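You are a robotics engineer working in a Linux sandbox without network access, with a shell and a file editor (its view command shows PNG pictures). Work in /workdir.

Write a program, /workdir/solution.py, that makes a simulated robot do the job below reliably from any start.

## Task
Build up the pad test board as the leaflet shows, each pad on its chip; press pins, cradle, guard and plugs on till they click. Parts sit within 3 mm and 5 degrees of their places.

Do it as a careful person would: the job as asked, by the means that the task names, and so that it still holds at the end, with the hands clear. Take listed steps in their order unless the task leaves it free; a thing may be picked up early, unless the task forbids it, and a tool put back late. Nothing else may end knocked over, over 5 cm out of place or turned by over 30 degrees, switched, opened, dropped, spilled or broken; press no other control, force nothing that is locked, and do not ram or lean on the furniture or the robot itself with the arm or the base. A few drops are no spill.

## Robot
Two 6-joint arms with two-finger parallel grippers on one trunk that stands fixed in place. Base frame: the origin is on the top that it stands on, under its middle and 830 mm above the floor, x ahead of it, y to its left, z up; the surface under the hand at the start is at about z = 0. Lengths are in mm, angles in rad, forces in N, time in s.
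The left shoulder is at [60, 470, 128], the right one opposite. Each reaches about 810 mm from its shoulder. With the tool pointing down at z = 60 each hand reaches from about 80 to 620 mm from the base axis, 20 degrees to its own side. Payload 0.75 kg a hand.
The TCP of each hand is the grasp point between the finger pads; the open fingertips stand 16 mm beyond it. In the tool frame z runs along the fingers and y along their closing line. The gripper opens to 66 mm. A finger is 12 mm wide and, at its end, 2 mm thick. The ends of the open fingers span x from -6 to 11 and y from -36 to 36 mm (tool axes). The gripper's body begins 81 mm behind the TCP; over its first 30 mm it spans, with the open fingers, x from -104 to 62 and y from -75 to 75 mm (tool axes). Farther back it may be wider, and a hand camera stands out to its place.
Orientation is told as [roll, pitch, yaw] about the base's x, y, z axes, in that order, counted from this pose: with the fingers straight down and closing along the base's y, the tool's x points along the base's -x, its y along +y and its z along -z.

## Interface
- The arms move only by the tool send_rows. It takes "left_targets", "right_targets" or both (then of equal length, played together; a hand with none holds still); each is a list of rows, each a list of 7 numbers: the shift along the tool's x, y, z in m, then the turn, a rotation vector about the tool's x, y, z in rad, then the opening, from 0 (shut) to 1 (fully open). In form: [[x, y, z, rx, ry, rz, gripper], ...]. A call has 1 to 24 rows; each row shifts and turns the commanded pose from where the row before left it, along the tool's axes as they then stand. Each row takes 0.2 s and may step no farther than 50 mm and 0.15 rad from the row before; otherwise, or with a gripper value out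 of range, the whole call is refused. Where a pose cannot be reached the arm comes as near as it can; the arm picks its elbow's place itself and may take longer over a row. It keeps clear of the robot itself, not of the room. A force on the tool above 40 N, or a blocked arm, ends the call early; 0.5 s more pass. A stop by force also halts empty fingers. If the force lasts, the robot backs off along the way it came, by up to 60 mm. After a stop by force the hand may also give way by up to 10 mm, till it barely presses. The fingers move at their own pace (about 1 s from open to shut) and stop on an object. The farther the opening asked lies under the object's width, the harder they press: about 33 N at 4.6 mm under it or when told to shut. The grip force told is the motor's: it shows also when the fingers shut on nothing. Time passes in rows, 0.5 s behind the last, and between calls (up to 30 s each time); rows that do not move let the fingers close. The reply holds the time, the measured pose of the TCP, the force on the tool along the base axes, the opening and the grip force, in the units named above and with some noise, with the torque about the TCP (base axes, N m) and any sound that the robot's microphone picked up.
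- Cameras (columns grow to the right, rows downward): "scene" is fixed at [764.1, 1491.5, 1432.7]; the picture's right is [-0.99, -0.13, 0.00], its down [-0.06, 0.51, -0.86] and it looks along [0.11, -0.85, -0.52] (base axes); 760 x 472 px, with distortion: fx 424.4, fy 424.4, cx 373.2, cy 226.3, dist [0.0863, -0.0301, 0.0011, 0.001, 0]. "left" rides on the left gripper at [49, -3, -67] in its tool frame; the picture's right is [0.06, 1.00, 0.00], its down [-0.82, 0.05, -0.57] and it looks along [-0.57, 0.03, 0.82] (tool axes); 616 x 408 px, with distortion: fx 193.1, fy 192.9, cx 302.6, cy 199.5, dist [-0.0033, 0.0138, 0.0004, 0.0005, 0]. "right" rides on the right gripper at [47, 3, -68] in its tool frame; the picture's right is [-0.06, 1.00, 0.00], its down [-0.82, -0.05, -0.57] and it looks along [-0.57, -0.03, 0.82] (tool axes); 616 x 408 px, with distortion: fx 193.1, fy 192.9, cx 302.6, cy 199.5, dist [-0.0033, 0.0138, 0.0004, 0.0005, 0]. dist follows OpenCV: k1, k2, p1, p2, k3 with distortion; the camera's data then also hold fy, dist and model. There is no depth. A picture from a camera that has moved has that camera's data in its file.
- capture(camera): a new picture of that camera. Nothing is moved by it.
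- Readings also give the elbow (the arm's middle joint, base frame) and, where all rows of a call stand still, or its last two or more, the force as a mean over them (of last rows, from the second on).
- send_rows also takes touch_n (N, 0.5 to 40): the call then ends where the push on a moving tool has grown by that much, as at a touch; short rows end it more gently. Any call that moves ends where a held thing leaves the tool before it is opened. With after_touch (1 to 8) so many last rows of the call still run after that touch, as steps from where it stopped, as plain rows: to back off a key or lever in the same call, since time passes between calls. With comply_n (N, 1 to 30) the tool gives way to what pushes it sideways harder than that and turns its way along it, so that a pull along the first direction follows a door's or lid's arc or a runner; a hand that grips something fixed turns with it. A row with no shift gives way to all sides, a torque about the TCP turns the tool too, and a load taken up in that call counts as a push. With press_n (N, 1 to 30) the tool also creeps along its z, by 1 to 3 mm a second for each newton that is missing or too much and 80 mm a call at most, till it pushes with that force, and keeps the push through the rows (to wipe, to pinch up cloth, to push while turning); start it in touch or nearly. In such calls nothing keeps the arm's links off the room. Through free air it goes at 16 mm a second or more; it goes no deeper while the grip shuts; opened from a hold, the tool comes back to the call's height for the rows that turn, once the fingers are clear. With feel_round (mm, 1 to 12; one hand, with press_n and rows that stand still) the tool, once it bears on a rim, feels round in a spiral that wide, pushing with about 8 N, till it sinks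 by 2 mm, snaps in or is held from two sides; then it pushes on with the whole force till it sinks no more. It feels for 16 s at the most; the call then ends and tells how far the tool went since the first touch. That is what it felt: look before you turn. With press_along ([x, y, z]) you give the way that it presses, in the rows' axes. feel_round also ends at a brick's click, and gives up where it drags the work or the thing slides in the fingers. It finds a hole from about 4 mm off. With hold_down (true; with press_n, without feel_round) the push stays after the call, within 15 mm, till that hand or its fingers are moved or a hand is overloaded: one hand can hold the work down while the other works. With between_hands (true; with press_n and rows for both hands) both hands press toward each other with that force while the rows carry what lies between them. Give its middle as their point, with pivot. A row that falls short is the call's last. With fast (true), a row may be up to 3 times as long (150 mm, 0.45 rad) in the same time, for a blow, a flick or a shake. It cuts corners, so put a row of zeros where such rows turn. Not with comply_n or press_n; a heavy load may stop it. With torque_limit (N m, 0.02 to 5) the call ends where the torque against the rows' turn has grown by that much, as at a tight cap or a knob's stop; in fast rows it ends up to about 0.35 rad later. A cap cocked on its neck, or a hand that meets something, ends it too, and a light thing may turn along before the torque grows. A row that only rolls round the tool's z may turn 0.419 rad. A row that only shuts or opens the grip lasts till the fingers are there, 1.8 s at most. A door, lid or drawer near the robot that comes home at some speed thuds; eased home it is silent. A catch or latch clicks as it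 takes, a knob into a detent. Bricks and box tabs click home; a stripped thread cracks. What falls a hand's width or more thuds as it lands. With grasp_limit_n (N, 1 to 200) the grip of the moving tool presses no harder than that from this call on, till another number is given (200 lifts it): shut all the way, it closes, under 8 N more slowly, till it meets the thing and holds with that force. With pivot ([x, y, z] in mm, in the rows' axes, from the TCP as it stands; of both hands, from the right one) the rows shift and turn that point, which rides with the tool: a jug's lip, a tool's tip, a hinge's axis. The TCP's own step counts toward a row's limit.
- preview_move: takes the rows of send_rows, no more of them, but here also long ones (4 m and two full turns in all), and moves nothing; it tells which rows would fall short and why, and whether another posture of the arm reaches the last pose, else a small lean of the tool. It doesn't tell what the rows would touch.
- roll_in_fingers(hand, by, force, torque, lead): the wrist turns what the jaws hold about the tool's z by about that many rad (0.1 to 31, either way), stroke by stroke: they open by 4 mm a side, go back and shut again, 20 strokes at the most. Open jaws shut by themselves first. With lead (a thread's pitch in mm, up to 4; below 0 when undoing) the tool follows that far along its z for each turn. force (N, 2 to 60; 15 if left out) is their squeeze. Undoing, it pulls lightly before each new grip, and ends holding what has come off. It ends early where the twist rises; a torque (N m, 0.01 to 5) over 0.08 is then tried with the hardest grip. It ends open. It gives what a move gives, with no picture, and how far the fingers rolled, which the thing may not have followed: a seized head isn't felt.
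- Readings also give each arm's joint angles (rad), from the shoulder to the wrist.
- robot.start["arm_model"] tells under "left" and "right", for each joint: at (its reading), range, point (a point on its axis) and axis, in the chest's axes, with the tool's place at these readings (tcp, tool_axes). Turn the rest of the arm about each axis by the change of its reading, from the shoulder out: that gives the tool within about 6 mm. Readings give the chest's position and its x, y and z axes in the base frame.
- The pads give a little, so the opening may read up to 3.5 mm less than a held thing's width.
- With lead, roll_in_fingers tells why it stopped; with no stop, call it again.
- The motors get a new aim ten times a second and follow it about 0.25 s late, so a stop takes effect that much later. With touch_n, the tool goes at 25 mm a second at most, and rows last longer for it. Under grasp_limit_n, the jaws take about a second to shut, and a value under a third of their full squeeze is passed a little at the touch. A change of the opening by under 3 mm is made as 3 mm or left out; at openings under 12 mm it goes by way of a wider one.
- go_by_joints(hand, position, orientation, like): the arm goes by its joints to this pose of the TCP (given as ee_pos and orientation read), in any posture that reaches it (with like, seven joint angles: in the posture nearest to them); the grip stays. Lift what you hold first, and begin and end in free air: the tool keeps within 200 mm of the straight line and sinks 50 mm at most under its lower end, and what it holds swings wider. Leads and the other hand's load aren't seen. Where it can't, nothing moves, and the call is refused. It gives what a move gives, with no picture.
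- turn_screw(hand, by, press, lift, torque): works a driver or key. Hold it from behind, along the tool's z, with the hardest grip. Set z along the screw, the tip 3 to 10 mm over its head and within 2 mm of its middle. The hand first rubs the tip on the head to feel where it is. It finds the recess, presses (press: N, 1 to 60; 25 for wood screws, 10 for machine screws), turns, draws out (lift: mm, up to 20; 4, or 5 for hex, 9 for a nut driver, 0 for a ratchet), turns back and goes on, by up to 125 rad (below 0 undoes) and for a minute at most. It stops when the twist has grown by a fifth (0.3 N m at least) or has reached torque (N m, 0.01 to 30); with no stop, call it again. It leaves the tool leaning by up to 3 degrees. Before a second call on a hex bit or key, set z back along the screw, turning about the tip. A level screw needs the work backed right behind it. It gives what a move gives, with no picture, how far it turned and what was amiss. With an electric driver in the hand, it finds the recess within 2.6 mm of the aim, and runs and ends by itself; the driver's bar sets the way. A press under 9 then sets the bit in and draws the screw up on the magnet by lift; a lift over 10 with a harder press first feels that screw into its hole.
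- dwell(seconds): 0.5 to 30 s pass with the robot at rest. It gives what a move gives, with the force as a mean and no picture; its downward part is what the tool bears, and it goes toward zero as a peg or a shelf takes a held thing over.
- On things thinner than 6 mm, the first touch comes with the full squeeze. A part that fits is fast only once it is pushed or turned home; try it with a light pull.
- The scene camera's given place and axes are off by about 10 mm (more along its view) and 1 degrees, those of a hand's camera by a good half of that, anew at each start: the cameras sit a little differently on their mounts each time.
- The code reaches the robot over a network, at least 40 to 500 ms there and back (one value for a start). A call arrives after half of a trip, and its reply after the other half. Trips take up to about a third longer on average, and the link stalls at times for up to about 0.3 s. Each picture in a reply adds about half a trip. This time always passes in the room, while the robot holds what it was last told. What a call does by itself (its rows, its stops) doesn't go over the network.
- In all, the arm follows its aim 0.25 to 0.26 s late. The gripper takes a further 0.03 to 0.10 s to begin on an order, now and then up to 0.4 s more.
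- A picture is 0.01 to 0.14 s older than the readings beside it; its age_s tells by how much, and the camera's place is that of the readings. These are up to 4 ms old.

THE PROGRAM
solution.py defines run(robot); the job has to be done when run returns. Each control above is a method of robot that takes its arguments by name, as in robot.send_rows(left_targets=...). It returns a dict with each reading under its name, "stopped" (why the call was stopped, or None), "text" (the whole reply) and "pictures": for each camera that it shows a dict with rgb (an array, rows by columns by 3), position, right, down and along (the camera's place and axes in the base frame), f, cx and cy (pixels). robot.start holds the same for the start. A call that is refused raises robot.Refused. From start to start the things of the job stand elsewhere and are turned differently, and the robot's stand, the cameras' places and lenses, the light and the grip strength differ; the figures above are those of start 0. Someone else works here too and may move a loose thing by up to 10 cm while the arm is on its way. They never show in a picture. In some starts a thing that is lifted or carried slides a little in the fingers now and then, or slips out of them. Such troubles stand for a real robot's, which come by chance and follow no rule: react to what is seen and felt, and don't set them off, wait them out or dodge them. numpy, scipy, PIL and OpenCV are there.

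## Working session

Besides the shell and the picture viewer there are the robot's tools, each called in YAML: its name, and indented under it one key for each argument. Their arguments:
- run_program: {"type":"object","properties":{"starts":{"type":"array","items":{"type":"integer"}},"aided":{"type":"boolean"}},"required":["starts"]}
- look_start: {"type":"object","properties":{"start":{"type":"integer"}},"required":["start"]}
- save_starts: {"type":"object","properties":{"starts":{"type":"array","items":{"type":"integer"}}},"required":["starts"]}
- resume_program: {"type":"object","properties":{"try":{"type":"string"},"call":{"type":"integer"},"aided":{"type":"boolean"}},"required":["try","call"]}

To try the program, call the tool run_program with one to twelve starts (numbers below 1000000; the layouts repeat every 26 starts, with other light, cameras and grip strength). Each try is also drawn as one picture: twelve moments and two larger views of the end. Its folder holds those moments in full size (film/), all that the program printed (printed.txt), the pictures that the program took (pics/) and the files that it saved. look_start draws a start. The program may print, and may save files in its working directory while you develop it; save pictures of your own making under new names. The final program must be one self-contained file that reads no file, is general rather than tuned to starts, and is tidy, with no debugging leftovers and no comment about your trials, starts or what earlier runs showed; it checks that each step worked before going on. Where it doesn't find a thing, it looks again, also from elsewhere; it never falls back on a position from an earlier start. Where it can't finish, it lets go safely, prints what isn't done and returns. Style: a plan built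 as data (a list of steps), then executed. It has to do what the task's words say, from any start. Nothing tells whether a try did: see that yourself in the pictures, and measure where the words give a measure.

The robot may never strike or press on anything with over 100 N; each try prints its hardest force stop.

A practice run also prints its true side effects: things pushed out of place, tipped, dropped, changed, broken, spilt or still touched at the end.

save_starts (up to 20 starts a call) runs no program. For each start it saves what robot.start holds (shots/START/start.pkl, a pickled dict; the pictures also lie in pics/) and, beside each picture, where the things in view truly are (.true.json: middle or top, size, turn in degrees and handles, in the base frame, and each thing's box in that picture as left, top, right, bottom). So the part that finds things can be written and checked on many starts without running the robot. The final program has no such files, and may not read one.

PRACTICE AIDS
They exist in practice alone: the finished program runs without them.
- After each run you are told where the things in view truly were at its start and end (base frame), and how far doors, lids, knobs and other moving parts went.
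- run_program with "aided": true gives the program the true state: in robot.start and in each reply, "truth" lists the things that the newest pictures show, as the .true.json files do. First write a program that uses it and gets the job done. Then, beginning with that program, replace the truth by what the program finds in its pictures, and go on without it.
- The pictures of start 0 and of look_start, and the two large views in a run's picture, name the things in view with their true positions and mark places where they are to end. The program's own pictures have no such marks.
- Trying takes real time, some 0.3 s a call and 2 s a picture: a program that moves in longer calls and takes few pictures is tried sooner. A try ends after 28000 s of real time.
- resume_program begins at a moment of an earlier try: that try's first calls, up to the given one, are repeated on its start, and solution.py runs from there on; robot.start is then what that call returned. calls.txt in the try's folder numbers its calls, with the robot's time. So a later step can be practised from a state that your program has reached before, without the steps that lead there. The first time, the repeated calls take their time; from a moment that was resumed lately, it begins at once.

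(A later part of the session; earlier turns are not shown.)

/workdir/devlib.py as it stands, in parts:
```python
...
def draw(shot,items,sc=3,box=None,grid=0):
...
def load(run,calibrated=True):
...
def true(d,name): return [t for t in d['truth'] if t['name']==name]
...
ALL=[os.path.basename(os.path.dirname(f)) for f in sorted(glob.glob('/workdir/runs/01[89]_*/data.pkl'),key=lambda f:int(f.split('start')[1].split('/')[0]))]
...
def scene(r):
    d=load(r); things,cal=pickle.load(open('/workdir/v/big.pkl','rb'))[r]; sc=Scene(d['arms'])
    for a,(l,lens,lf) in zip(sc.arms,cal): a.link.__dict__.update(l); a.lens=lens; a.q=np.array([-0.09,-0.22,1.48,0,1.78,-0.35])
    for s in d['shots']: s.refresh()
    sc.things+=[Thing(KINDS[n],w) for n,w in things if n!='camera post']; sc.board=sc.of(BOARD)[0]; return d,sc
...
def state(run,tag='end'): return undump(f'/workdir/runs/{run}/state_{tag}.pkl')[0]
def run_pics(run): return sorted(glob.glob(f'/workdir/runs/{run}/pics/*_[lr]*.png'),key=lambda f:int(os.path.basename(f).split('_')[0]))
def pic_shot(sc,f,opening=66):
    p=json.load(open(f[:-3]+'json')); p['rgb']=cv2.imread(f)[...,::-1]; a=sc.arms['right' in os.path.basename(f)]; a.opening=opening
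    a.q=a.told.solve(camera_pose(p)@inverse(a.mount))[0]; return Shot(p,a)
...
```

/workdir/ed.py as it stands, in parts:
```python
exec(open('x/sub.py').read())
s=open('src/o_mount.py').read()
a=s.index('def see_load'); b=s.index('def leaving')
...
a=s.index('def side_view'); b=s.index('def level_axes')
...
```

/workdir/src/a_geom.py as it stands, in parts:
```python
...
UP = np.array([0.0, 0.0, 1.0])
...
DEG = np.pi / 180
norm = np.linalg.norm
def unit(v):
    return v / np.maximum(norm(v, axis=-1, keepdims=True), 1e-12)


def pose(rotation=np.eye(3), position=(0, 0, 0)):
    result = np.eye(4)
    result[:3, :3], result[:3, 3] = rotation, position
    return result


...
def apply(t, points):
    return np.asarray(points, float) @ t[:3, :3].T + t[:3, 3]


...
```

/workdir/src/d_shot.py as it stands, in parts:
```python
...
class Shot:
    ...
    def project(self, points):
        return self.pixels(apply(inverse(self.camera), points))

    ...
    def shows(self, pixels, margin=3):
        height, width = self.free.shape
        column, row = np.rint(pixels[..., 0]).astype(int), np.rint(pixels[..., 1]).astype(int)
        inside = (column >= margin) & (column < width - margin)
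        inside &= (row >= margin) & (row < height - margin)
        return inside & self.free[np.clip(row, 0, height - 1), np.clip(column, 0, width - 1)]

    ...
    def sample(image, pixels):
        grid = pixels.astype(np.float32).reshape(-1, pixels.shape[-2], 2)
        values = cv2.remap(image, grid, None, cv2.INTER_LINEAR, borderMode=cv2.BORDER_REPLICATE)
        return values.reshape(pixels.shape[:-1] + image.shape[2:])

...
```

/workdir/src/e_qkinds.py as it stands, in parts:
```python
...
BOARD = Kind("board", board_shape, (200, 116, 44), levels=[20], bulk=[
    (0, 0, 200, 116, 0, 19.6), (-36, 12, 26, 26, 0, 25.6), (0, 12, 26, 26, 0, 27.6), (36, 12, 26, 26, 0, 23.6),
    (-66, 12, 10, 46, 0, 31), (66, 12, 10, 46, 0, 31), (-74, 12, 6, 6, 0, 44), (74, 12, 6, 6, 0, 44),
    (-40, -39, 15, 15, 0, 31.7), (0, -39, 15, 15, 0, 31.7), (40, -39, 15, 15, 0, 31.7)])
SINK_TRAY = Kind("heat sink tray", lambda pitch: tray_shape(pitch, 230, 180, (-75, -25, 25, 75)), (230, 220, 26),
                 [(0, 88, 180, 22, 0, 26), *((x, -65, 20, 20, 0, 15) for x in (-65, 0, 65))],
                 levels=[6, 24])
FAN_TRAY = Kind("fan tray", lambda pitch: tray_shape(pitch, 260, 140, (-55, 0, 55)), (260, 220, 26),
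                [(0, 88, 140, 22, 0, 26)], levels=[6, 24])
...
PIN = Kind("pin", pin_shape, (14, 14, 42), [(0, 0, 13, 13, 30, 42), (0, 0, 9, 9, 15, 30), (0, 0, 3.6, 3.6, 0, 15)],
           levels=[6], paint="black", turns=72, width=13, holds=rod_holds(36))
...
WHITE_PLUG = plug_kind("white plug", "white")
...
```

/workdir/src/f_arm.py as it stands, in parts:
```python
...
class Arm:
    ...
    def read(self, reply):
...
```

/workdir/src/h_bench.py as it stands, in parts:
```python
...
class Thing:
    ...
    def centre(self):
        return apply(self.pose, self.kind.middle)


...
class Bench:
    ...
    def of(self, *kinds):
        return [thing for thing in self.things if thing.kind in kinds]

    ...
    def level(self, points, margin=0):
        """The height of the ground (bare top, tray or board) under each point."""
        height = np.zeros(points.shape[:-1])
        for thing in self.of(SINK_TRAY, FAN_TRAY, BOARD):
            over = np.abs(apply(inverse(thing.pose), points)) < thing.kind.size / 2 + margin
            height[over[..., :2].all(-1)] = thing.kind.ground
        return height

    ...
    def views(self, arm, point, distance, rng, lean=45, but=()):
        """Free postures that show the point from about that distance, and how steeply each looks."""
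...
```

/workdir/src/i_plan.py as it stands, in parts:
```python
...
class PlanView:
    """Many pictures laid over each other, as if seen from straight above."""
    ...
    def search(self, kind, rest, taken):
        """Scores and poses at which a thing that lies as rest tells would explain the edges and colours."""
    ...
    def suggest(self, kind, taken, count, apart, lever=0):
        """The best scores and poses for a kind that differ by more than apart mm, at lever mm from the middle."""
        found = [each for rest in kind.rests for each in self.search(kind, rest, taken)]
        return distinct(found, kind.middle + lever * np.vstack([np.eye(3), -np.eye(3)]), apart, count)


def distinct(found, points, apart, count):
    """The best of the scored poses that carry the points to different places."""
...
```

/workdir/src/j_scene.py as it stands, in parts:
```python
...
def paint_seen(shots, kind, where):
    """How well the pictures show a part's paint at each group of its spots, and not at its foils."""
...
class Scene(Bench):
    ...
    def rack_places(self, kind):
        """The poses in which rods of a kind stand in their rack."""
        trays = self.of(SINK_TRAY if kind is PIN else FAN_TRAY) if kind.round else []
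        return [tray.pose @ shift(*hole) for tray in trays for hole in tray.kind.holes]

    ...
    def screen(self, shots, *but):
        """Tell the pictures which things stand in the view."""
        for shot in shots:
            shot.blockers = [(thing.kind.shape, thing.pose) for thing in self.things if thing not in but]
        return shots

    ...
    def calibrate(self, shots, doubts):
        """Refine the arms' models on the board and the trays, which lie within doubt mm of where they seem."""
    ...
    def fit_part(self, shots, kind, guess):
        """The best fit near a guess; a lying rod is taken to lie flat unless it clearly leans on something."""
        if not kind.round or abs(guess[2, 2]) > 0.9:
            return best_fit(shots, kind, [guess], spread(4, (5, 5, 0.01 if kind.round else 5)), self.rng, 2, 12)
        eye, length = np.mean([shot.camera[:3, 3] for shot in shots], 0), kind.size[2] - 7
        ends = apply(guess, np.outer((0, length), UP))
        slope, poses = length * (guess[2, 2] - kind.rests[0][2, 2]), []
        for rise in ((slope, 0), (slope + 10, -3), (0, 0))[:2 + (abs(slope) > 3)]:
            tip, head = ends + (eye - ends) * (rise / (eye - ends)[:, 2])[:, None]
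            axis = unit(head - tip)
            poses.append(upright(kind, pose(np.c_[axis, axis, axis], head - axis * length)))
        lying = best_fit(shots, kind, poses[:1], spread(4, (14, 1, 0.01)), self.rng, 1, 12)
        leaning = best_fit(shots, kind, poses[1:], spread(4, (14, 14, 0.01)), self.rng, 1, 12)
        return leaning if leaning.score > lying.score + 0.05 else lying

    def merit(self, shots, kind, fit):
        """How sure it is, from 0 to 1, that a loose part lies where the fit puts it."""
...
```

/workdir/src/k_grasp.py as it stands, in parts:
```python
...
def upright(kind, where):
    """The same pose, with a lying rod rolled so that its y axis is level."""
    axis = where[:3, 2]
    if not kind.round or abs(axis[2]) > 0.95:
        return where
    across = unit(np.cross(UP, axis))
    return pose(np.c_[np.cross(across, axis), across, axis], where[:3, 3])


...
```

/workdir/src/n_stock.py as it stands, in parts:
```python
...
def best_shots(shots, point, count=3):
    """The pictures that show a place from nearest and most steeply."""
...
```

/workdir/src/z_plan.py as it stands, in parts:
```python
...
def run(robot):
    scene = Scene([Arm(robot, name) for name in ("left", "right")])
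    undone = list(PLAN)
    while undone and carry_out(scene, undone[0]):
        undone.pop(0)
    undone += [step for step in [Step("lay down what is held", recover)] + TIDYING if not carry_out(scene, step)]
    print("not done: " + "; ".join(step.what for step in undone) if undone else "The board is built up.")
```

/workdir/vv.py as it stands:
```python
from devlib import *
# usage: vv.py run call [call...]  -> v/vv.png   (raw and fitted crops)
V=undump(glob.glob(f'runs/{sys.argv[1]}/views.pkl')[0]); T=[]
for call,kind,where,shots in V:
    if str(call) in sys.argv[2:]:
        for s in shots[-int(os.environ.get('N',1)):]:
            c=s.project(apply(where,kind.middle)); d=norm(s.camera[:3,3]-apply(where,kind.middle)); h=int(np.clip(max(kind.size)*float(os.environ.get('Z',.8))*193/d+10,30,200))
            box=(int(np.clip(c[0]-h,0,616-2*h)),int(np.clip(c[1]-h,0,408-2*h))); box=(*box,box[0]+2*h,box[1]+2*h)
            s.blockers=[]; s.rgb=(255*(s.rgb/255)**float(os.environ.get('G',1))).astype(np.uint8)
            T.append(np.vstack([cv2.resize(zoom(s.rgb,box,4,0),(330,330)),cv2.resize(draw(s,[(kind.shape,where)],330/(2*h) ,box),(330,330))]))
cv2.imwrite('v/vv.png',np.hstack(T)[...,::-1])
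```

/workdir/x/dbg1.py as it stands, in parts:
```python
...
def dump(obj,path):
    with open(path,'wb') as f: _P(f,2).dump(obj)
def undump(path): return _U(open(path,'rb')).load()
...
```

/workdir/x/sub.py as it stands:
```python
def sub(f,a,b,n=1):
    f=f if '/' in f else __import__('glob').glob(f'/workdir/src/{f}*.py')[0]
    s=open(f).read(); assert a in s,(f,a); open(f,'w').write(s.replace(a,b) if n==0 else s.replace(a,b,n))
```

```bash
cd /workdir && python - <<'E'
exec(open('x/sub.py').read())
sub('j_scene','''            axis = unit(head - tip)
            poses.append(upright(kind, pose(np.c_[axis, axis, axis], head - axis * length)))''','''            poses.append(along(head - unit(head - tip) * length, unit(head - tip)))''')
sub('k_grasp','''    axis = where[:3, 2]
    if not kind.round or abs(axis[2]) > 0.95:
        return where
    across = unit(np.cross(UP, axis))
    return pose(np.c_[np.cross(across, axis), across, axis], where[:3, 3])
''','''    return along(where[:3, 3], where[:3, 2]) if kind.round and abs(where[2, 2]) < 0.95 else where
''')
E
cat src/a_geom.py | sed -n 1,91p; ls -d runs/0[34]* | tr '\n' ' '; grep -l "== \[2\]" runs/0[2-4]*/printed.txt | tr '\n' ' '
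```

```text
import copy
import itertools
from collections import namedtuple

import cv2
import numpy as np
from scipy import ndimage
from scipy.optimize import least_squares
from scipy.spatial import Delaunay
from scipy.spatial.transform import Rotation

# ---------------------------------------------------------------- geometry
# Lengths are in mm. A pose is a 4 x 4 matrix, a twist is a shift and a rotation vector.

UP = np.array([0.0, 0.0, 1.0])
DOWNWARD = np.diag([-1.0, 1.0, -1.0])
DEG = np.pi / 180
norm = np.linalg.norm


def unit(v):
    return v / np.maximum(norm(v, axis=-1, keepdims=True), 1e-12)


def pose(rotation=np.eye(3), position=(0, 0, 0)):
    result = np.eye(4)
    result[:3, :3], result[:3, 3] = rotation, position
    return result


def shift(x=0.0, y=0.0, z=0.0):
    return pose(position=(x, y, z))


def rotvec(vector):
    return cv2.Rodrigues(np.array(vector, float))[0]


def turn(axis, angle):
    return pose(rotvec(np.eye(3)["xyz".index(axis)] * angle))


def inverse(t):
    return pose(t[:3, :3].T, -t[:3, :3].T @ t[:3, 3])


def from_twist(twist):
    return pose(rotvec(twist[3:6]), twist[:3])


def to_twist(t):
    return np.concatenate([t[..., :3, 3], Rotation.from_matrix(t[..., :3, :3]).as_rotvec()], -1)


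def apply(t, points):
    return np.asarray(points, float) @ t[:3, :3].T + t[:3, 3]


def heading(t):
    return np.arctan2(t[1, 0], t[0, 0])


def flat(x, y, z, yaw):
    return shift(x, y, z) @ turn("z", yaw)


def wrap(angle):
    return (angle + np.pi) % (2 * np.pi) - np.pi


def ramp(value, low, high):
    return np.clip((value - low) / (high - low), 0, 1)


def spread(millimetres, degrees):
    """Standard deviations of a twist; each argument is one number or one for each axis."""
    return np.r_[np.ones(3) * millimetres, np.ones(3) * degrees * DEG]


def lattice(*spans):
    """Points on a grid; each span is (from, to, count)."""
    return np.stack(np.meshgrid(*(np.linspace(*span) for span in spans)), -1).reshape(-1, len(spans))


def between(start, end, pace):
    """Poses on the straight way from start to end, without the first."""
    rotation = to_twist(inverse(start) @ end)[3:]
    way = end[:3, 3] - start[:3, 3]
    count = int(max(norm(way) / pace, norm(rotation) * 250 / pace)) + 1
    return np.array([pose(start[:3, :3] @ rotvec(rotation * share), start[:3, 3] + way * share)
                     for share in np.arange(1, count + 1) / count])
runs/030_start10 runs/031_start10 runs/032_start0 runs/033_start0 runs/034_start0 runs/035_start0 runs/036_start0 runs/037_start0 runs/038_start0 runs/039_start10 runs/040_start10 runs/041_start10 runs/042_start10 runs/043_start11 runs/043_start14 runs/043_start2 runs/043_start23 runs/044_start2 runs/045_start2 runs/046_start11 runs/047_start14 runs/048_start14 runs/049_start0 runs/049_start11 runs/049_start14 runs/049_start2 runs/049_start20 runs/049_start23 runs/049_start5 runs/049_start9 runs/021_start0/printed.txt runs/021_start10/printed.txt runs/021_start9/printed.txt runs/025_start10/printed.txt runs/026_start10/printed.txt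 runs/026_start2/printed.txt runs/027_start2/printed.txt runs/028_start2/printed.txt runs/029_start2/printed.txt runs/043_start11/printed.txt runs/043_start14/printed.txt runs/043_start2/printed.txt runs/043_start23/printed.txt runs/049_start0/printed.txt runs/049_start11/printed.txt runs/049_start14/printed.txt runs/049_start2/printed.txt runs/049_start20/printed.txt runs/049_start23/printed.txt runs/049_start5/printed.txt runs/049_start9/printed.txt 
```

```bash
cd /workdir && python - <<'E'
exec(open('x/sub.py').read())
sub('a_geom','''def wrap(angle):''','''def along(position, axis):
    """The pose whose z runs along the axis, with its y level."""
    across = unit(np.cross(UP, axis) + (0, 1e-9, 0))
    return pose(np.c_[np.cross(across, axis), across, axis], position)


def wrap(angle):''')
E
cat > p8.py <<'E'
# dataset of rod candidates (comb shots of full runs + close views of the 018/019 data)
from devlib import *
from multiprocessing import Pool
import re
cv2.setNumThreads(1)
def stock_shots(run,sc):
    txt=open(f'runs/{run}/printed.txt').read(); a=int(re.search(r'== \[2\].* call (\d+)',txt)[1]); m=re.search(r'== \[3\].* call (\d+)',txt); b=int(m[1]) if m else 9999
    caps=[int(l.split()[0]) for l in open(f'runs/{run}/calls.txt') if l.split()[-1]=='capture']
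    P=[f for f in run_pics(run) if int(os.path.basename(f).split('_')[0])>0]; assert len(P)==len(caps),(len(P),len(caps))
    return [pic_shot(sc,f) for c,f in zip(caps,P) if a<c<=b]
def layout(n): return [r for r in ALL if int(r.split('start')[1])%26==n%26][0]
ZS=np.arange(-8,50,.6); XS=np.arange(-16,16.1,.8)
def strip(s,w):
    ax=w[:3,2]; c=apply(w,(0,0,20)); side=unit(np.cross(ax,s.camera[:3,3]-c)); X=apply(w,np.outer(ZS,UP))[:,None]+XS[None,:,None]*side
    px=s.project(X); return s.sample(s.smooth,px).astype(np.uint8),s.shows(px),norm(s.camera[:3,3]-c),abs(unit(s.camera[:3,3]-c)@ax)
def cands(sc,S,kind,point,reach,T,off,src):
    out=[]; R=reach+max(kind.size)/2+8
    plan=PlanView(sc.screen(S),point[:2]-R,point[:2]+R,1+max(kind.size)/120,sc)
    G=[g for _,g in plan.suggest(kind,sc.things,10,9,15)]+[w for w in sc.rack_places(kind) if norm(w[:2,3]-point[:2])<R]
    for g in G:
        f=sc.fit_part(S,kind,g); c=apply(f.pose,kind.middle); t=min(T,key=lambda t:norm(c-off(c)-t['centre']))
        out.append(dict(src=src,kind=kind.name,merit=sc.merit(S,kind,f),paint=paint_seen(S,kind,f.pose),score=f.score,count=f.count,pose=f.pose,err=c-off(c)-t['centre'],t=t,strips=[strip(s,f.pose) for s in S]))
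    return out
def comb_run(run):
    n=int(run.split('start')[1]); sc=state(run,'3' if os.path.exists(f'runs/{run}/state_3.pkl') else 'end'); truth=load(layout(n))['truth']
    S=stock_shots(run,sc); sc.calibrate(S,(3,)); out=[]
    big=[t for t in sc.things if t.kind.holds and not t.kind.round]; TC=np.array([t['centre'] for t in truth])
    E=np.array([t.centre-TC[norm(TC-t.centre,axis=1).argmin()] for t in big]); Cs=np.array([t.centre for t in big])
    def off(c): w=1/(norm(Cs-c,axis=1)+40)**3*(norm(E,axis=1)<12); return w@E/w.sum()
    sc.things=[t for t in sc.things if not t.kind.round]
    plans=[PlanView(S,g.centre[:2]-270,g.centre[:2]+270,2,sc) for g in sc.of(SINK_TRAY,FAN_TRAY,BOARD)]
    for kind,name in((PIN,'push pin'),(WHITE_PLUG,'sensor plug')):
        hints=distinct([e for p in plans for e in p.suggest(kind,sc.things,16,20)],[kind.middle],20,16 if kind is PIN else 8)+[(0,w) for w in sc.rack_places(kind)]
        T=[t for t in truth if t['name']==name]
        print(run,kind.name,'hint rank of truth',[(next((i for i,(_,w) in enumerate(hints) if norm(apply(w,kind.middle)-t['centre'])<22),None),t['tilt'] if 'tilt' in t else 0) for t in T],flush=True)
        for _,w in hints:
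            p=apply(w,kind.middle); out+=cands(sc,best_shots(S,p),kind,p,6,T,off,(run,'comb'))
    return out
def close_run(r):
    d,sc=scene(r); out=[]; A=d['shots']
    for name,kind in(('push pin',PIN),('sensor plug',WHITE_PLUG)):
        for i,s in enumerate(A):
            if s.tag==name:
                S=[s]+([A[i+1]] if i+1<len(A) and A[i+1].tag==name+' 2' else []); out+=cands(sc,S,kind,s.at,30,true(d,name),lambda c:0,(r,'close',i))
    return out
def one(r): return comb_run(r) if r.startswith('04') else close_run(r)
if __name__=='__main__':
    R=[os.path.basename(r) for r in sorted(glob.glob('runs/049_*'))]+ALL
    pickle.dump(sum(Pool(2).map(one,R,1),[]),open('v/rods.pkl','wb'))
E
time python p8.py 2>&1 | tail -30
```

```text
049_start0 pin hint rank of truth [(3, 114), (0, 83), (8, 112), (16, 0)]
049_start11 pin hint rank of truth [(0, 83), (1, 96), (18, 0), (4, 83)]
049_start11 white plug hint rank of truth [(None, 90), (0, 90), (None, 90)]
049_start0 white plug hint rank of truth [(3, 90), (None, 90), (None, 90)]
049_start14 pin hint rank of truth [(0, 82), (3, 82), (2, 82), (1, 82)]
049_start2 pin hint rank of truth [(12, 83), (2, 83), (8, 75), (3, 83)]
049_start14 white plug hint rank of truth [(None, 90), (0, 90), (None, 90)]
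049_start2 white plug hint rank of truth [(None, 90), (3, 90), (None, 90)]
049_start20 pin hint rank of truth [(3, 82), (9, 72), (9, 77), (5, 83)]
049_start23 pin hint rank of truth [(2, 82), (1, 83), (7, 82), (0, 82)]
049_start20 white plug hint rank of truth [(None, 90), (0, 90), (None, 90)]
049_start23 white plug hint rank of truth [(2, 90), (0, 90), (1, 90)]
049_start5 pin hint rank of truth [(0, 105), (7, 76), (2, 82), (1, 82)]
049_start9 pin hint rank of truth [(2, 83), (4, 83), (3, 83), (1, 95)]
049_start5 white plug hint rank of truth [(None, 127), (2, 90), (None, 90)]
049_start9 white plug hint rank of truth [(None, 90), (1, 90), (None, 90)]
real	7m5.559s
user	13m55.505s
sys	0m2.970s
```

```bash
cd /workdir && cat > t34.py <<'E'
from devlib import *
D=pickle.load(open('v/rods.pkl','rb'))
ZS=np.arange(-8,50,.6); XS=np.arange(-16,16.1,.8)
for c in D:
    t=c['t']; ax=c['pose'][:3,2]; tilt=np.arccos(ax[2].clip(-1,1))/DEG
    c['dtilt']=tilt-t.get('tilt',0); c['yaw']=np.arctan2(ax[1],ax[0])/DEG; c['near']=norm(c['err'])
if __name__=='__main__':
    P=[c for c in D if c['kind']=='pin']; print(len(P))
    G=[c for c in P if c['near']<4 and c['merit']>.55]
    print([ (int(c['t']['yaw']),int(c['yaw'])) for c in G[::25]])
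    def tile(c):
        im,m,d,_=min(c['strips'],key=lambda s:s[2]/(s[1].mean()+.01)); im=(255*(im/255)**.7).astype(np.uint8); im[~m]=(60,0,60)
        im=cv2.resize(im,None,fx=1.8,fy=1.8); cv2.putText(im,f"{c['merit']*100:.0f} {c['score']*100:.0f}",(1,12),0,.42,(255,255,0)); cv2.putText(im,f"{c['near']:.0f}",(1,170),0,.42,(255,255,0)); return im
    def uniq(L):
        o=[]
        for c in L:
            if not any(u['src']==c['src'] and norm(u['pose'][:3,3]-c['pose'][:3,3])<8 for u in o): o.append(c)
        return o
    A=uniq(sorted([c for c in P if c['near']<5 and c['score']>.5],key=lambda c:-c['merit'])); A=A[::-1][:48]
    B=uniq(sorted([c for c in P if c['near']>8],key=lambda c:-c['merit']))[:48]
    T=[tile(c) for c in A+B]; cv2.imwrite('v/a.png',np.vstack([np.hstack(T[i:i+24]) for i in range(0,96,24)])[...,::-1])
E
python t34.py
```

```text
2610
[(-108, 122), (-177, -84), (164, -14), (126, -142), (-9, -138), (12, -117), (-43, 87), (-124, 56)]
```

View /workdir/v/a.png

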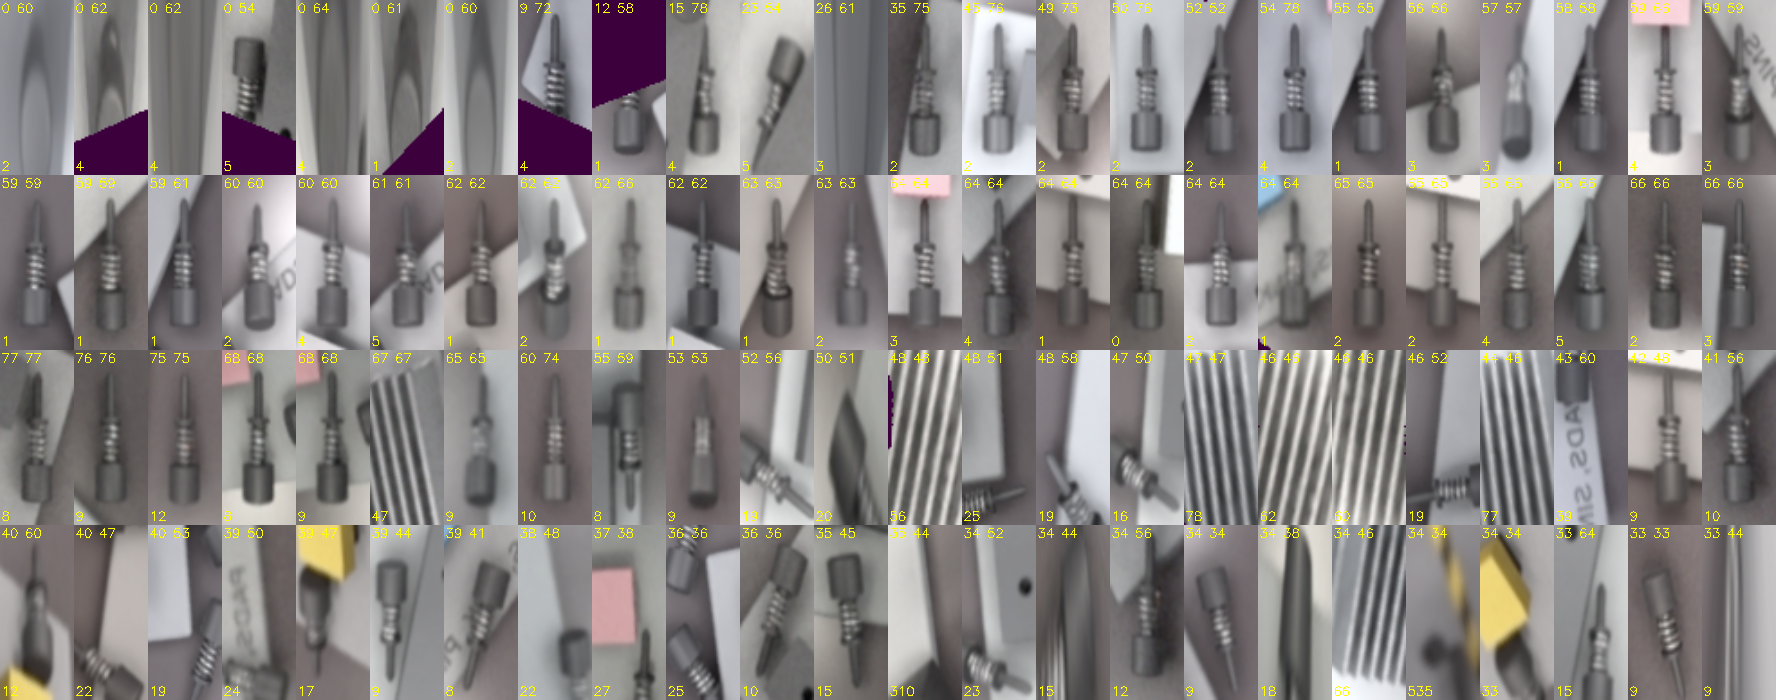

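```bash
cd /workdir && cat > t35.py <<'E'
from t34 import *
from scipy.optimize import minimize
P=[c for c in D if c['kind']=='pin']
ref={}
for c in P:
    k=(int(c['src'][0].split('start')[1])%26,tuple(c['t']['centre'])); c['key']=k
    if c['near']<7 and abs(c['dtilt'])<20 and (k not in ref or c['merit']>ref[k]['merit']): ref[k]=c
for c in P:
    r=ref.get(c['key']); c['y']=None
    if c['t'].get('tilt',0)<20: c['y']=0 if c['near']>15 else None; continue
    if r is None: continue
    ang=np.degrees(np.arccos(np.clip(unit(r['pose'][:2,2])@unit(c['pose'][:2,2]),-1,1)))
    if ang<14 and c['near']<12 and c['score']>.45: c['y']=1
    elif ang>35 or c['near']>16: c['y']=0
L=[c for c in P if c['y'] is not None and c['score']>.3 and abs(c['pose'][2,2])<.9]
def zone(z0,z1,x0,x1): return ((ZS>=z0)&(ZS<=z1))[:,None]&((abs(XS)>=x0)&(abs(XS)<=x1))[None]
def feats(c):
    F=[];W=[]
    for im,m,d,cosv in c['strips']:
        w=m[zone(0,42,0,6)].mean()**4*(1-cosv**2)/d**2
        g=np.log(im.mean(2)+8); sat=(im.max(2)-im.min(2).astype(float))/(im.max(2)+8.)
        sp,hd,tp=zone(18.5,28.5,0,2.5),zone(32.5,39.5,0,4.2),zone(3,13,0,.9)
        dz=np.abs(np.gradient(g,axis=0))
        F.append(dict(bright=g[sp].mean()-g[hd].mean(),brtip=g[sp].mean()-g[tp].mean(),sstd=np.log(g[sp].std()+.02),hstd=np.log(g[hd].std()+.02),tstd=np.log(g[tp].std()+.02),
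          sdz=np.log(dz[sp].mean()+.005),hdz=np.log(dz[hd].mean()+.005),dark=g[hd].mean(),tdark=g[tp].mean(),sat=sat[hd].mean(),
          rim=g[sp].mean()-g[zone(18.5,28.5,3.1,4.1)].mean(),collar=g[sp].mean()-g[zone(15,17,0,4)].mean(),
          smax=np.percentile(g[sp],85)-np.percentile(g[hd],85),tmax=np.percentile(g[sp],85)-np.percentile(g[tp],85)))
        W.append(w+1e-12)
    W=np.array(W)/sum(W); return {k:sum(w*f[k] for w,f in zip(W,F)) for k in F[0]}|dict(score=c['score'],paint=float(np.clip(c['paint'],-1,1)))
Fe=[feats(c) for c in L]; y=np.array([c['y'] for c in L]); print(len(y),y.sum())
def fit(keys):
    X=np.array([[f[k] for k in keys] for f in Fe]); mu,sd=X.mean(0),X.std(0); Z=np.c_[(X-mu)/sd,np.ones(len(X))]
    r=minimize(lambda w:np.logaddexp(0,-(2*y-1)*(Z@w)).sum()+.2*(w[:-1]**2).sum(),np.zeros(Z.shape[1])); s=Z@r.x
    return r.fun,dict(zip(keys,(r.x[:-1]/sd).round(2))),round(r.x[-1]-(r.x[:-1]*mu/sd).sum(),2),int(((s>0)&(y==0)).sum()),int(((s<0)&(y==1)).sum()),s
if __name__=='__main__':
    print(fit(['score','paint'])[:5]); keys=['score']
    for _ in range(6):
        R=sorted([(fit(keys+[k])[:5],k) for k in Fe[0] if k not in keys],key=lambda r:r[0][0]); print([(k,round(r[0])) for r,k in R[:5]]); print('  ',R[0][0]); keys.append(R[0][1])
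E
python t35.py
```

```text
1354 292
(np.float64(140.33897223354515), {'score': np.float64(22.91), 'paint': np.float64(4.77)}, np.float64(-14.71), 19, 19)
[('sdz', 94), ('paint', 140), ('collar', 150), ('tdark', 167), ('tmax', 169)]
   (np.float64(94.39907572442813), {'score': np.float64(24.89), 'sdz': np.float64(3.26)}, np.float64(-5.47), 15, 19)
[('collar', 78), ('paint', 80), ('brtip', 84), ('hdz', 84), ('tmax', 86)]
   (np.float64(78.19353252428253), {'score': np.float64(22.99), 'sdz': np.float64(2.82), 'collar': np.float64(5.42)}, np.float64(-6.39), 11, 15)
[('hdz', 74), ('paint', 75), ('dark', 75), ('tstd', 76), ('bright', 76)]
   (np.float64(73.78228933379197), {'score': np.float64(22.2), 'sdz': np.float64(2.97), 'collar': np.float64(4.48), 'hdz': np.float64(-1.14)}, np.float64(-9.35), 10, 13)
[('bright', 70), ('paint', 70), ('dark', 70), ('smax', 71), ('tstd', 72)]
   (np.float64(69.72850156003729), {'score': np.float64(21.79), 'sdz': np.float64(2.98), 'collar': np.float64(4.05), 'hdz': np.float64(-1.47), 'bright': np.float64(2.1)}, np.float64(-10.43), 7, 13)
[('rim', 67), ('paint', 69), ('sstd', 69), ('tstd', 69), ('tdark', 69)]
   (np.float64(66.67055889397545), {'score': np.float64(22.04), 'sdz': np.float64(2.95), 'collar': np.float64(4.94), 'hdz': np.float64(-1.41), 'bright': np.float64(2.78), 'rim': np.float64(-3.34)}, np.float64(-10.29), 7, 10)
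[('paint', 64), ('tstd', 66), ('sstd', 66), ('tmax', 66), ('tdark', 66)]
   (np.float64(63.7710045151817), {'score': np.float64(22.37), 'sdz': np.float64(2.73), 'collar': np.float64(3.69), 'hdz': np.float64(-1.37), 'bright': np.float64(2.21), 'rim': np.float64(-4.43), 'paint': np.float64(1.61)}, np.float64(-10.66), 9, 14)
```

```bash
cd /workdir && cat > t36.py <<'E'
from t35 import *
for keys in(['score','sdz','paint'],['score','sdz','collar','hdz'],['score','sdz','hdz','paint'],['score','sdz','hdz','bright'],['score','sdz','hdz','bright','collar']): print(fit(keys)[:5])
s=fit(['score','sdz','collar','hdz'])[-1]
for k in('sdz','hdz','collar','bright','paint','score'): v=np.array([f[k] for f in Fe]); print(k,np.percentile(v[y==1],[2,10,50,90]),np.percentile(v[(y==0)&(np.array([f['score'] for f in Fe])>.45)],[10,50,90,98]))
def tile(i):
    c=L[i]; im,m,d,_=min(c['strips'],key=lambda s:s[2]/(s[1].mean()+.01)); im=(255*(im/255)**.7).astype(np.uint8); im[~m]=(60,0,60)
    im=cv2.resize(im,None,fx=1.8,fy=1.8); cv2.putText(im,f"{s[i]:.1f} {c['score']*100:.0f}",(1,12),0,.42,(255,255,0)); cv2.putText(im,f"{c['near']:.0f} {c['src'][1][:2]}",(1,170),0,.42,(255,255,0)); return im
A=[i for i in np.argsort(s) if y[i]==1][:24]; B=[i for i in np.argsort(-s) if y[i]==0][:24]
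cv2.imwrite('v/a.png',np.vstack([np.hstack([tile(i) for i in X]) for X in(A,B)])[...,::-1])
E
python t36.py
```

```text
1354 292
(np.float64(80.11966754342444), {'score': np.float64(23.73), 'sdz': np.float64(2.75), 'paint': np.float64(2.14)}, np.float64(-6.42), 9, 12)
(np.float64(73.78228933379197), {'score': np.float64(22.2), 'sdz': np.float64(2.97), 'collar': np.float64(4.48), 'hdz': np.float64(-1.14)}, np.float64(-9.35), 10, 13)
(np.float64(72.86711757173357), {'score': np.float64(22.95), 'sdz': np.float64(2.9), 'hdz': np.float64(-1.41), 'paint': np.float64(1.98)}, np.float64(-10.31), 8, 17)
(np.float64(77.22317305289576), {'score': np.float64(22.91), 'sdz': np.float64(3.34), 'hdz': np.float64(-1.88), 'bright': np.float64(2.4)}, np.float64(-10.9), 11, 19)
(np.float64(69.72850156003733), {'score': np.float64(21.79), 'sdz': np.float64(2.98), 'hdz': np.float64(-1.47), 'bright': np.float64(2.1), 'collar': np.float64(4.05)}, np.float64(-10.43), 7, 13)
sdz [-3.24 -2.72 -2.06 -1.61] [-4.59 -3.99 -2.95 -2.4 ]
hdz [-4.65 -4.56 -4.03 -3.28] [-4.53 -3.73 -2.47 -2.16]
collar [-0.04  0.19  0.37  0.51] [-0.13  0.05  0.21  0.32]
bright [-0.02  0.09  0.19  0.32] [-0.35 -0.01  0.55  0.81]
paint [-0.23  0.23  0.47  0.75] [-0.83 -0.13  0.11  0.72]
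score [0.49 0.58 0.69 0.76] [0.46 0.51 0.6  0.69]
```

View /workdir/v/a.png

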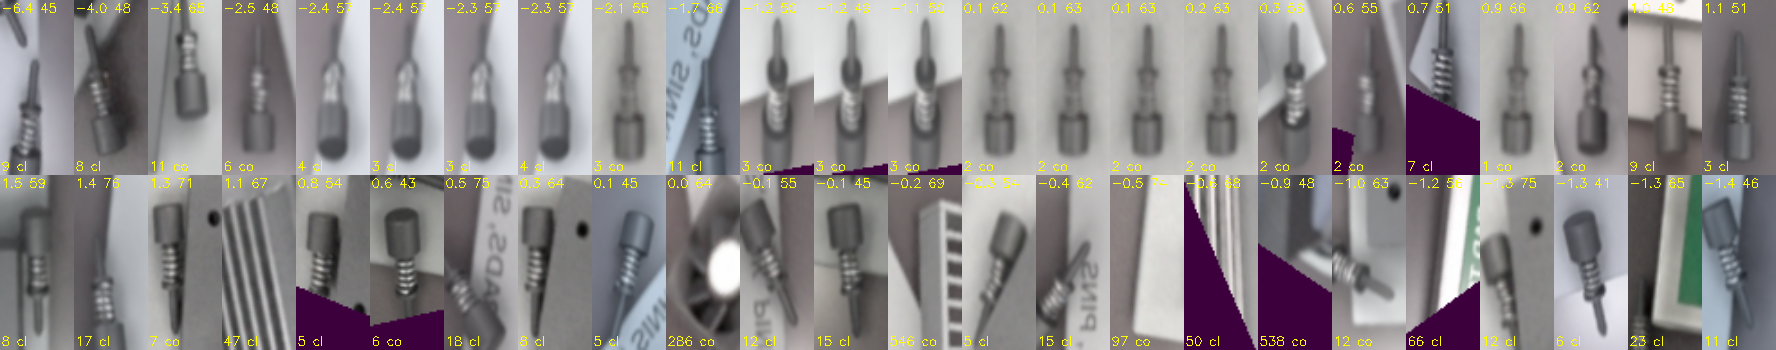

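```bash
cd /workdir && cat > t37.py <<'E'
from t34 import *
for k in('pin','white plug'):
    S=[c for c in D if c['kind']==k and c['pose'][2,2]>.9 and c['pose'][2,3]>7]
    seen=set()
    for c in S:
        if c['near']<9 and c['t'].get('tilt',0)<20:
            key=(c['src'],tuple(c['t']['centre']))
            if key not in seen: seen.add(key); print(k,c['src'],f"merit {c['merit']:.2f} score {c['score']:.2f} n {c['count']} paint {c['paint']:.2f}",c['err'],[int(np.degrees(np.arccos(s[3]))) for s in c['strips']])
    F=[c for c in S if c['near']>20]; print(k,'empty',len(F),np.percentile([c['score'] for c in F],[50,90,99,100]),np.percentile([c['merit'] for c in F],[50,90,99,100]))
E
python t37.py; python - <<'E'
import os;os.chdir('/workdir')
from devlib import *
for r in ALL:
    d=pickle.load(open(f'runs/{r}/data.pkl','rb')); print(r.split('start')[1],[t.get('tilt',0) for t in d['truth'] if t['name']=='push pin'],[t.get('tilt',0) for t in d['truth'] if t['name']=='sensor plug'],end=' | ')
E
```

```text
pin ('049_start0', 'comb') merit 0.00 score 0.60 n 232 paint -0.76 [ 0.69 -0.7   1.44] [42, 32, 14]
pin ('049_start11', 'comb') merit 0.00 score 0.61 n 197 paint -0.40 [ 0.37 -0.48  0.95] [15, 28, 17]
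pin ('018_start0', 'close', 58) merit 0.00 score 0.29 n 144 paint -0.69 [ 6.79  2.9  -1.22] [15, 25]
pin ('019_start11', 'close', 58) merit 0.00 score 0.64 n 140 paint -0.88 [-3.44 -0.68  0.96] [21, 8]
pin ('019_start11', 'close', 64) merit 0.00 score 0.62 n 141 paint -0.35 [-3.31 -1.56  0.32] [3, 18]
pin ('019_start11', 'close', 68) merit 0.00 score 0.62 n 77 paint -0.57 [-3.29 -0.45  1.78] [21, 17]
pin ('018_start21', 'close', 58) merit 0.26 score 0.61 n 142 paint 0.03 [1.42 1.16 2.46] [3, 14]
pin ('018_start42', 'close', 64) merit 0.00 score 0.60 n 139 paint -0.50 [ 0.32  1.86 -0.58] [14, 20]
pin empty 68 [0.29 0.4  0.47 0.48] [0.08 0.14 0.17 0.2 ]
white plug empty 37 [0.31 0.38 0.44 0.46] [0.16 0.32 0.41 0.41]
0 [114, 83, 112, 0] [90, 90, 90] | 1 [82, 83, 82, 82] [90, 90, 99] | 2 [83, 83, 75, 83] [90, 90, 90] | 4 [83, 82, 82, 83] [90, 90, 90] | 5 [105, 76, 82, 82] [127, 90, 90] | 7 [83, 82, 83, 95] [90, 90, 90] | 8 [82, 83, 83, 96] [90, 90, 90] | 9 [83, 83, 83, 95] [90, 90, 90] | 10 [95, 82, 83, 95] [90, 90, 90] | 11 [83, 96, 0, 83] [90, 90, 90] | 12 [82, 108, 82, 83] [90, 90, 90] | 13 [72, 83, 105, 83] [90, 90, 90] | 14 [82, 82, 82, 82] [90, 90, 90] | 15 [112, 82, 83, 83] [90, 90, 90] | 17 [83, 82, 82, 113] [90, 90, 90] | 19 [83, 82, 82, 82] [99, 90, 90] | 20 [82, 72, 77, 83] [90, 90, 90] | 21 [82, 82, 0, 82] [90, 90, 90] | 23 [82, 83, 82, 82] [90, 90, 90] | 24 [82, 82, 82, 82] [90, 180, 90] | 25 [64, 112, 83, 83] [90, 90, 90] | 32 [95, 83, 91, 83] [90, 90, 99] | 42 [83, 0, 83, 83] [90, 90, 90] | 
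```

```bash
cd /workdir && sed -n 1,66p src/e_parts.py; Z=0.7 N=1 python vv.py 049_start9 1011 1029 1036 1069 901
```

```text
# ---------------------------------------------------------------- the parts

def finger_shape(opening):
    shape = Shape(1.2)
    for side in (-1, 1):
        near, far, root, back, shoulder = (np.array(
            [(8.35, -0.1, 16.35), (-1.37, -0.1, 16.38), (-18.1, 4.6, -30), (8.35, 2.04, 16.35),
             (13.6, 13.7, -10)]) + (0, opening / 2, 0)) * (1, side, 1)
        shape.line(near, far).line(far, root).line(back, shoulder)
    return shape


def board_shape(pitch):
    shape = Shape(pitch).box(0, 0, 198.5, 114.3, 0, 17.7, "top").frame(0, 0, 180, 100, 19.6)
    for x, top in ((-36, 25.6), (0, 27.6), (36, 23.6)):
        shape.box(x, 12, 26, 26, 19.6, top, "top")
    for side in (-1, 1):
        for y in (-6, 30):
            shape.rod(side * 66, y, 10.5, 19.6, 31.1, "top sides").ring(side * 66, y, 4.2, 31.1)
        shape.rod(side * 74, 12, 5.9, 19.6, 40, "sides")
    for x in (-40, 0, 40):
        shape.rod(x, -39, 16, 19.6, 31.7).ring(x, -39, 4.4, 31.7)
    return shape


def pad_shape(pitch, thickness):
    return Shape(pitch).box(0, 0, 23.8, 23.8, 0.1, thickness - 0.1)


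def sink_shape(pitch):
    shape = Shape(pitch).box(0, 0, 163.6, 55.6, 0, 6, "top foot")
    for side in (-1, 1):
        shape.ring(side * 74, 0, 6.8, 6).ring(side * 66, -18, 5.2, 6).ring(side * 66, 18, 5.2, 6)
        shape.box(0, side * 24, 89.6, 2.1, 6, 30, "top corners")
    shape.landmarks = len(shape.points)
    for y in range(-18, 19, 6):
        shape.box(0, y, 89.6, 2.1, 6, 30, "top")
    return shape


def cradle_shape(pitch):
    shape = Shape(pitch).frame(0, 0, 97, 57, 23).box(0, 0, 97, 57, 0, 15, "foot")
    for side in (-1, 1):
        shape.frame(side * 22, 0, 41.5, 41.5, 23).frame(side * 22, 0, 41.5, 41.5, 15)
        shape.ring(side * 22, 0, 34, 15)
        shape.box(0, side * 24.6, 97, 7.8, 0, 23, "").box(side * 45.6, 0, 5.8, 57, 0, 23, "")
        shape.line((48.5, side * 28.5, 0), (48.5, side * 28.5, 23))
        shape.line((-48.5, side * 28.5, 0), (-48.5, side * 28.5, 23))
    return shape.box(0, 0, 2.5, 57, 0, 23, "")


def guard_shape(pitch):
    shape = Shape(pitch).box(0, 0, 92.6, 48.3, 0.3, 15).frame(0, 0, 86.5, 42.5, 15)
    shape.landmarks = len(shape.points)
    for bar in range(-5, 6):
        for side in (-1.2, 1.2):
            shape.line((bar * 7.22 + side, -21, 15), (bar * 7.22 + side, 21, 15))
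    return shape


def fan_shape(pitch):
    return Shape(pitch).box(0, 0, 39.5, 39.5, 0.3, 19.8).ring(0, 0, 36.4, 19.8).ring(0, 0, 14.6, 20)
```

View /workdir/v/vv.png

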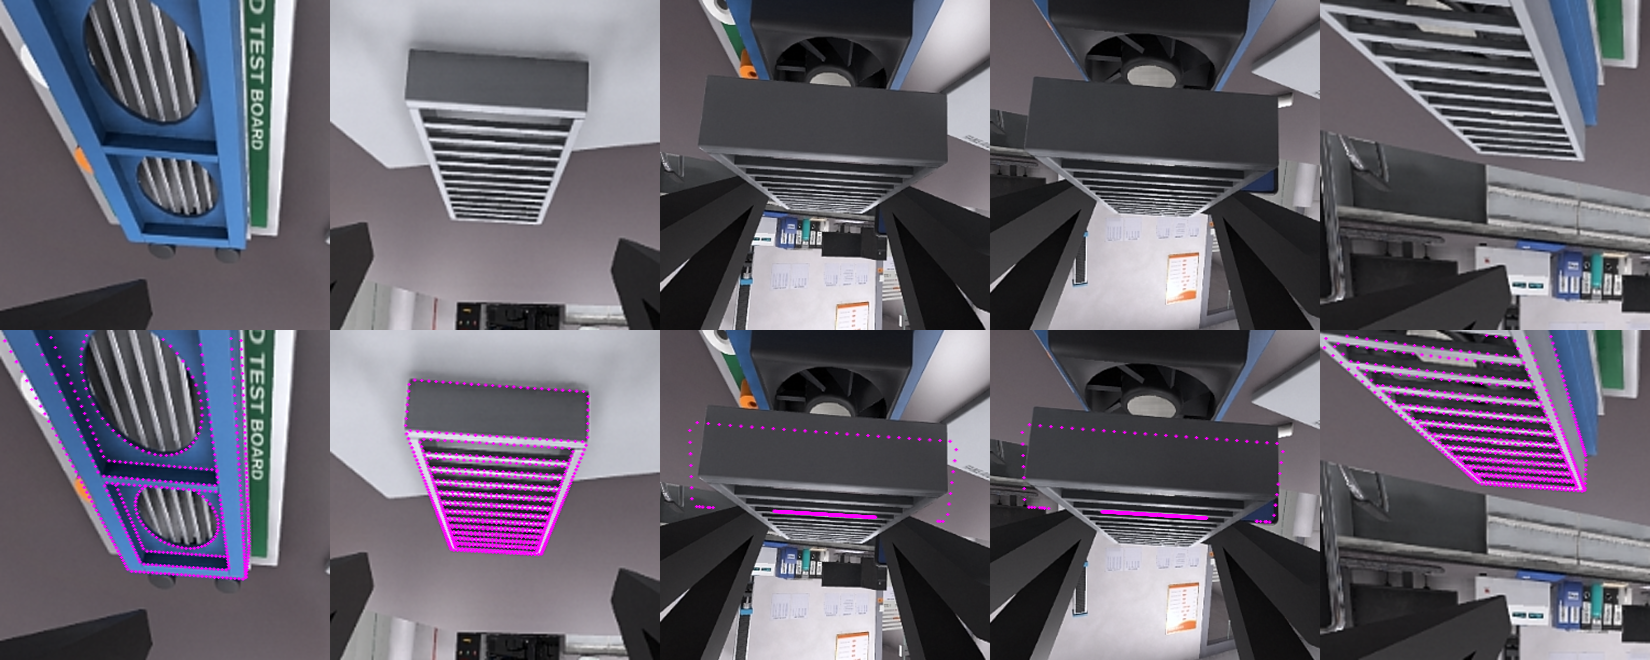

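```bash
cd /workdir && cat > t38.py <<'E'
from devlib import *
T=[]
for a in sys.argv[1:]:
    run,call=a.split(':'); V=undump(f'runs/{run}/views.pkl')
    for c,kind,where,shots in V:
        if c==int(call):
            s=shots[-1]; s.blockers=[]; prior=shots[0].prior
            cc=s.project(apply(where,kind.middle)); d=norm(s.camera[:3,3]-apply(where,kind.middle)); h=int(np.clip(max(kind.size)*.9*193/d+10,30,200))
            box=(int(np.clip(cc[0]-h,0,616-2*h)),int(np.clip(cc[1]-h,0,408-2*h))); box=(*box,box[0]+2*h,box[1]+2*h); s.rgb=(255*(s.rgb/255)**.7).astype(np.uint8)
            T.append(np.vstack([cv2.resize(draw(s,[(kind.shape,w)],280/(2*h),box),(280,280)) for w in(where,prior)]))
cv2.imwrite('v/vv.png',np.hstack(T)[...,::-1])
E
grep -l "#1286   taken True" runs/049*/printed.txt; grep -l "#761   taken True" runs/049*/printed.txt;grep -l "#867   taken True" runs/049*/printed.txt; python t38.py 049_start14:306 049_start14:447 049_start2:1286 049_start20:761 049_start20:867 049_start23:583 049_start5:712
```

```text
runs/049_start2/printed.txt
runs/049_start20/printed.txt
runs/049_start20/printed.txt
```

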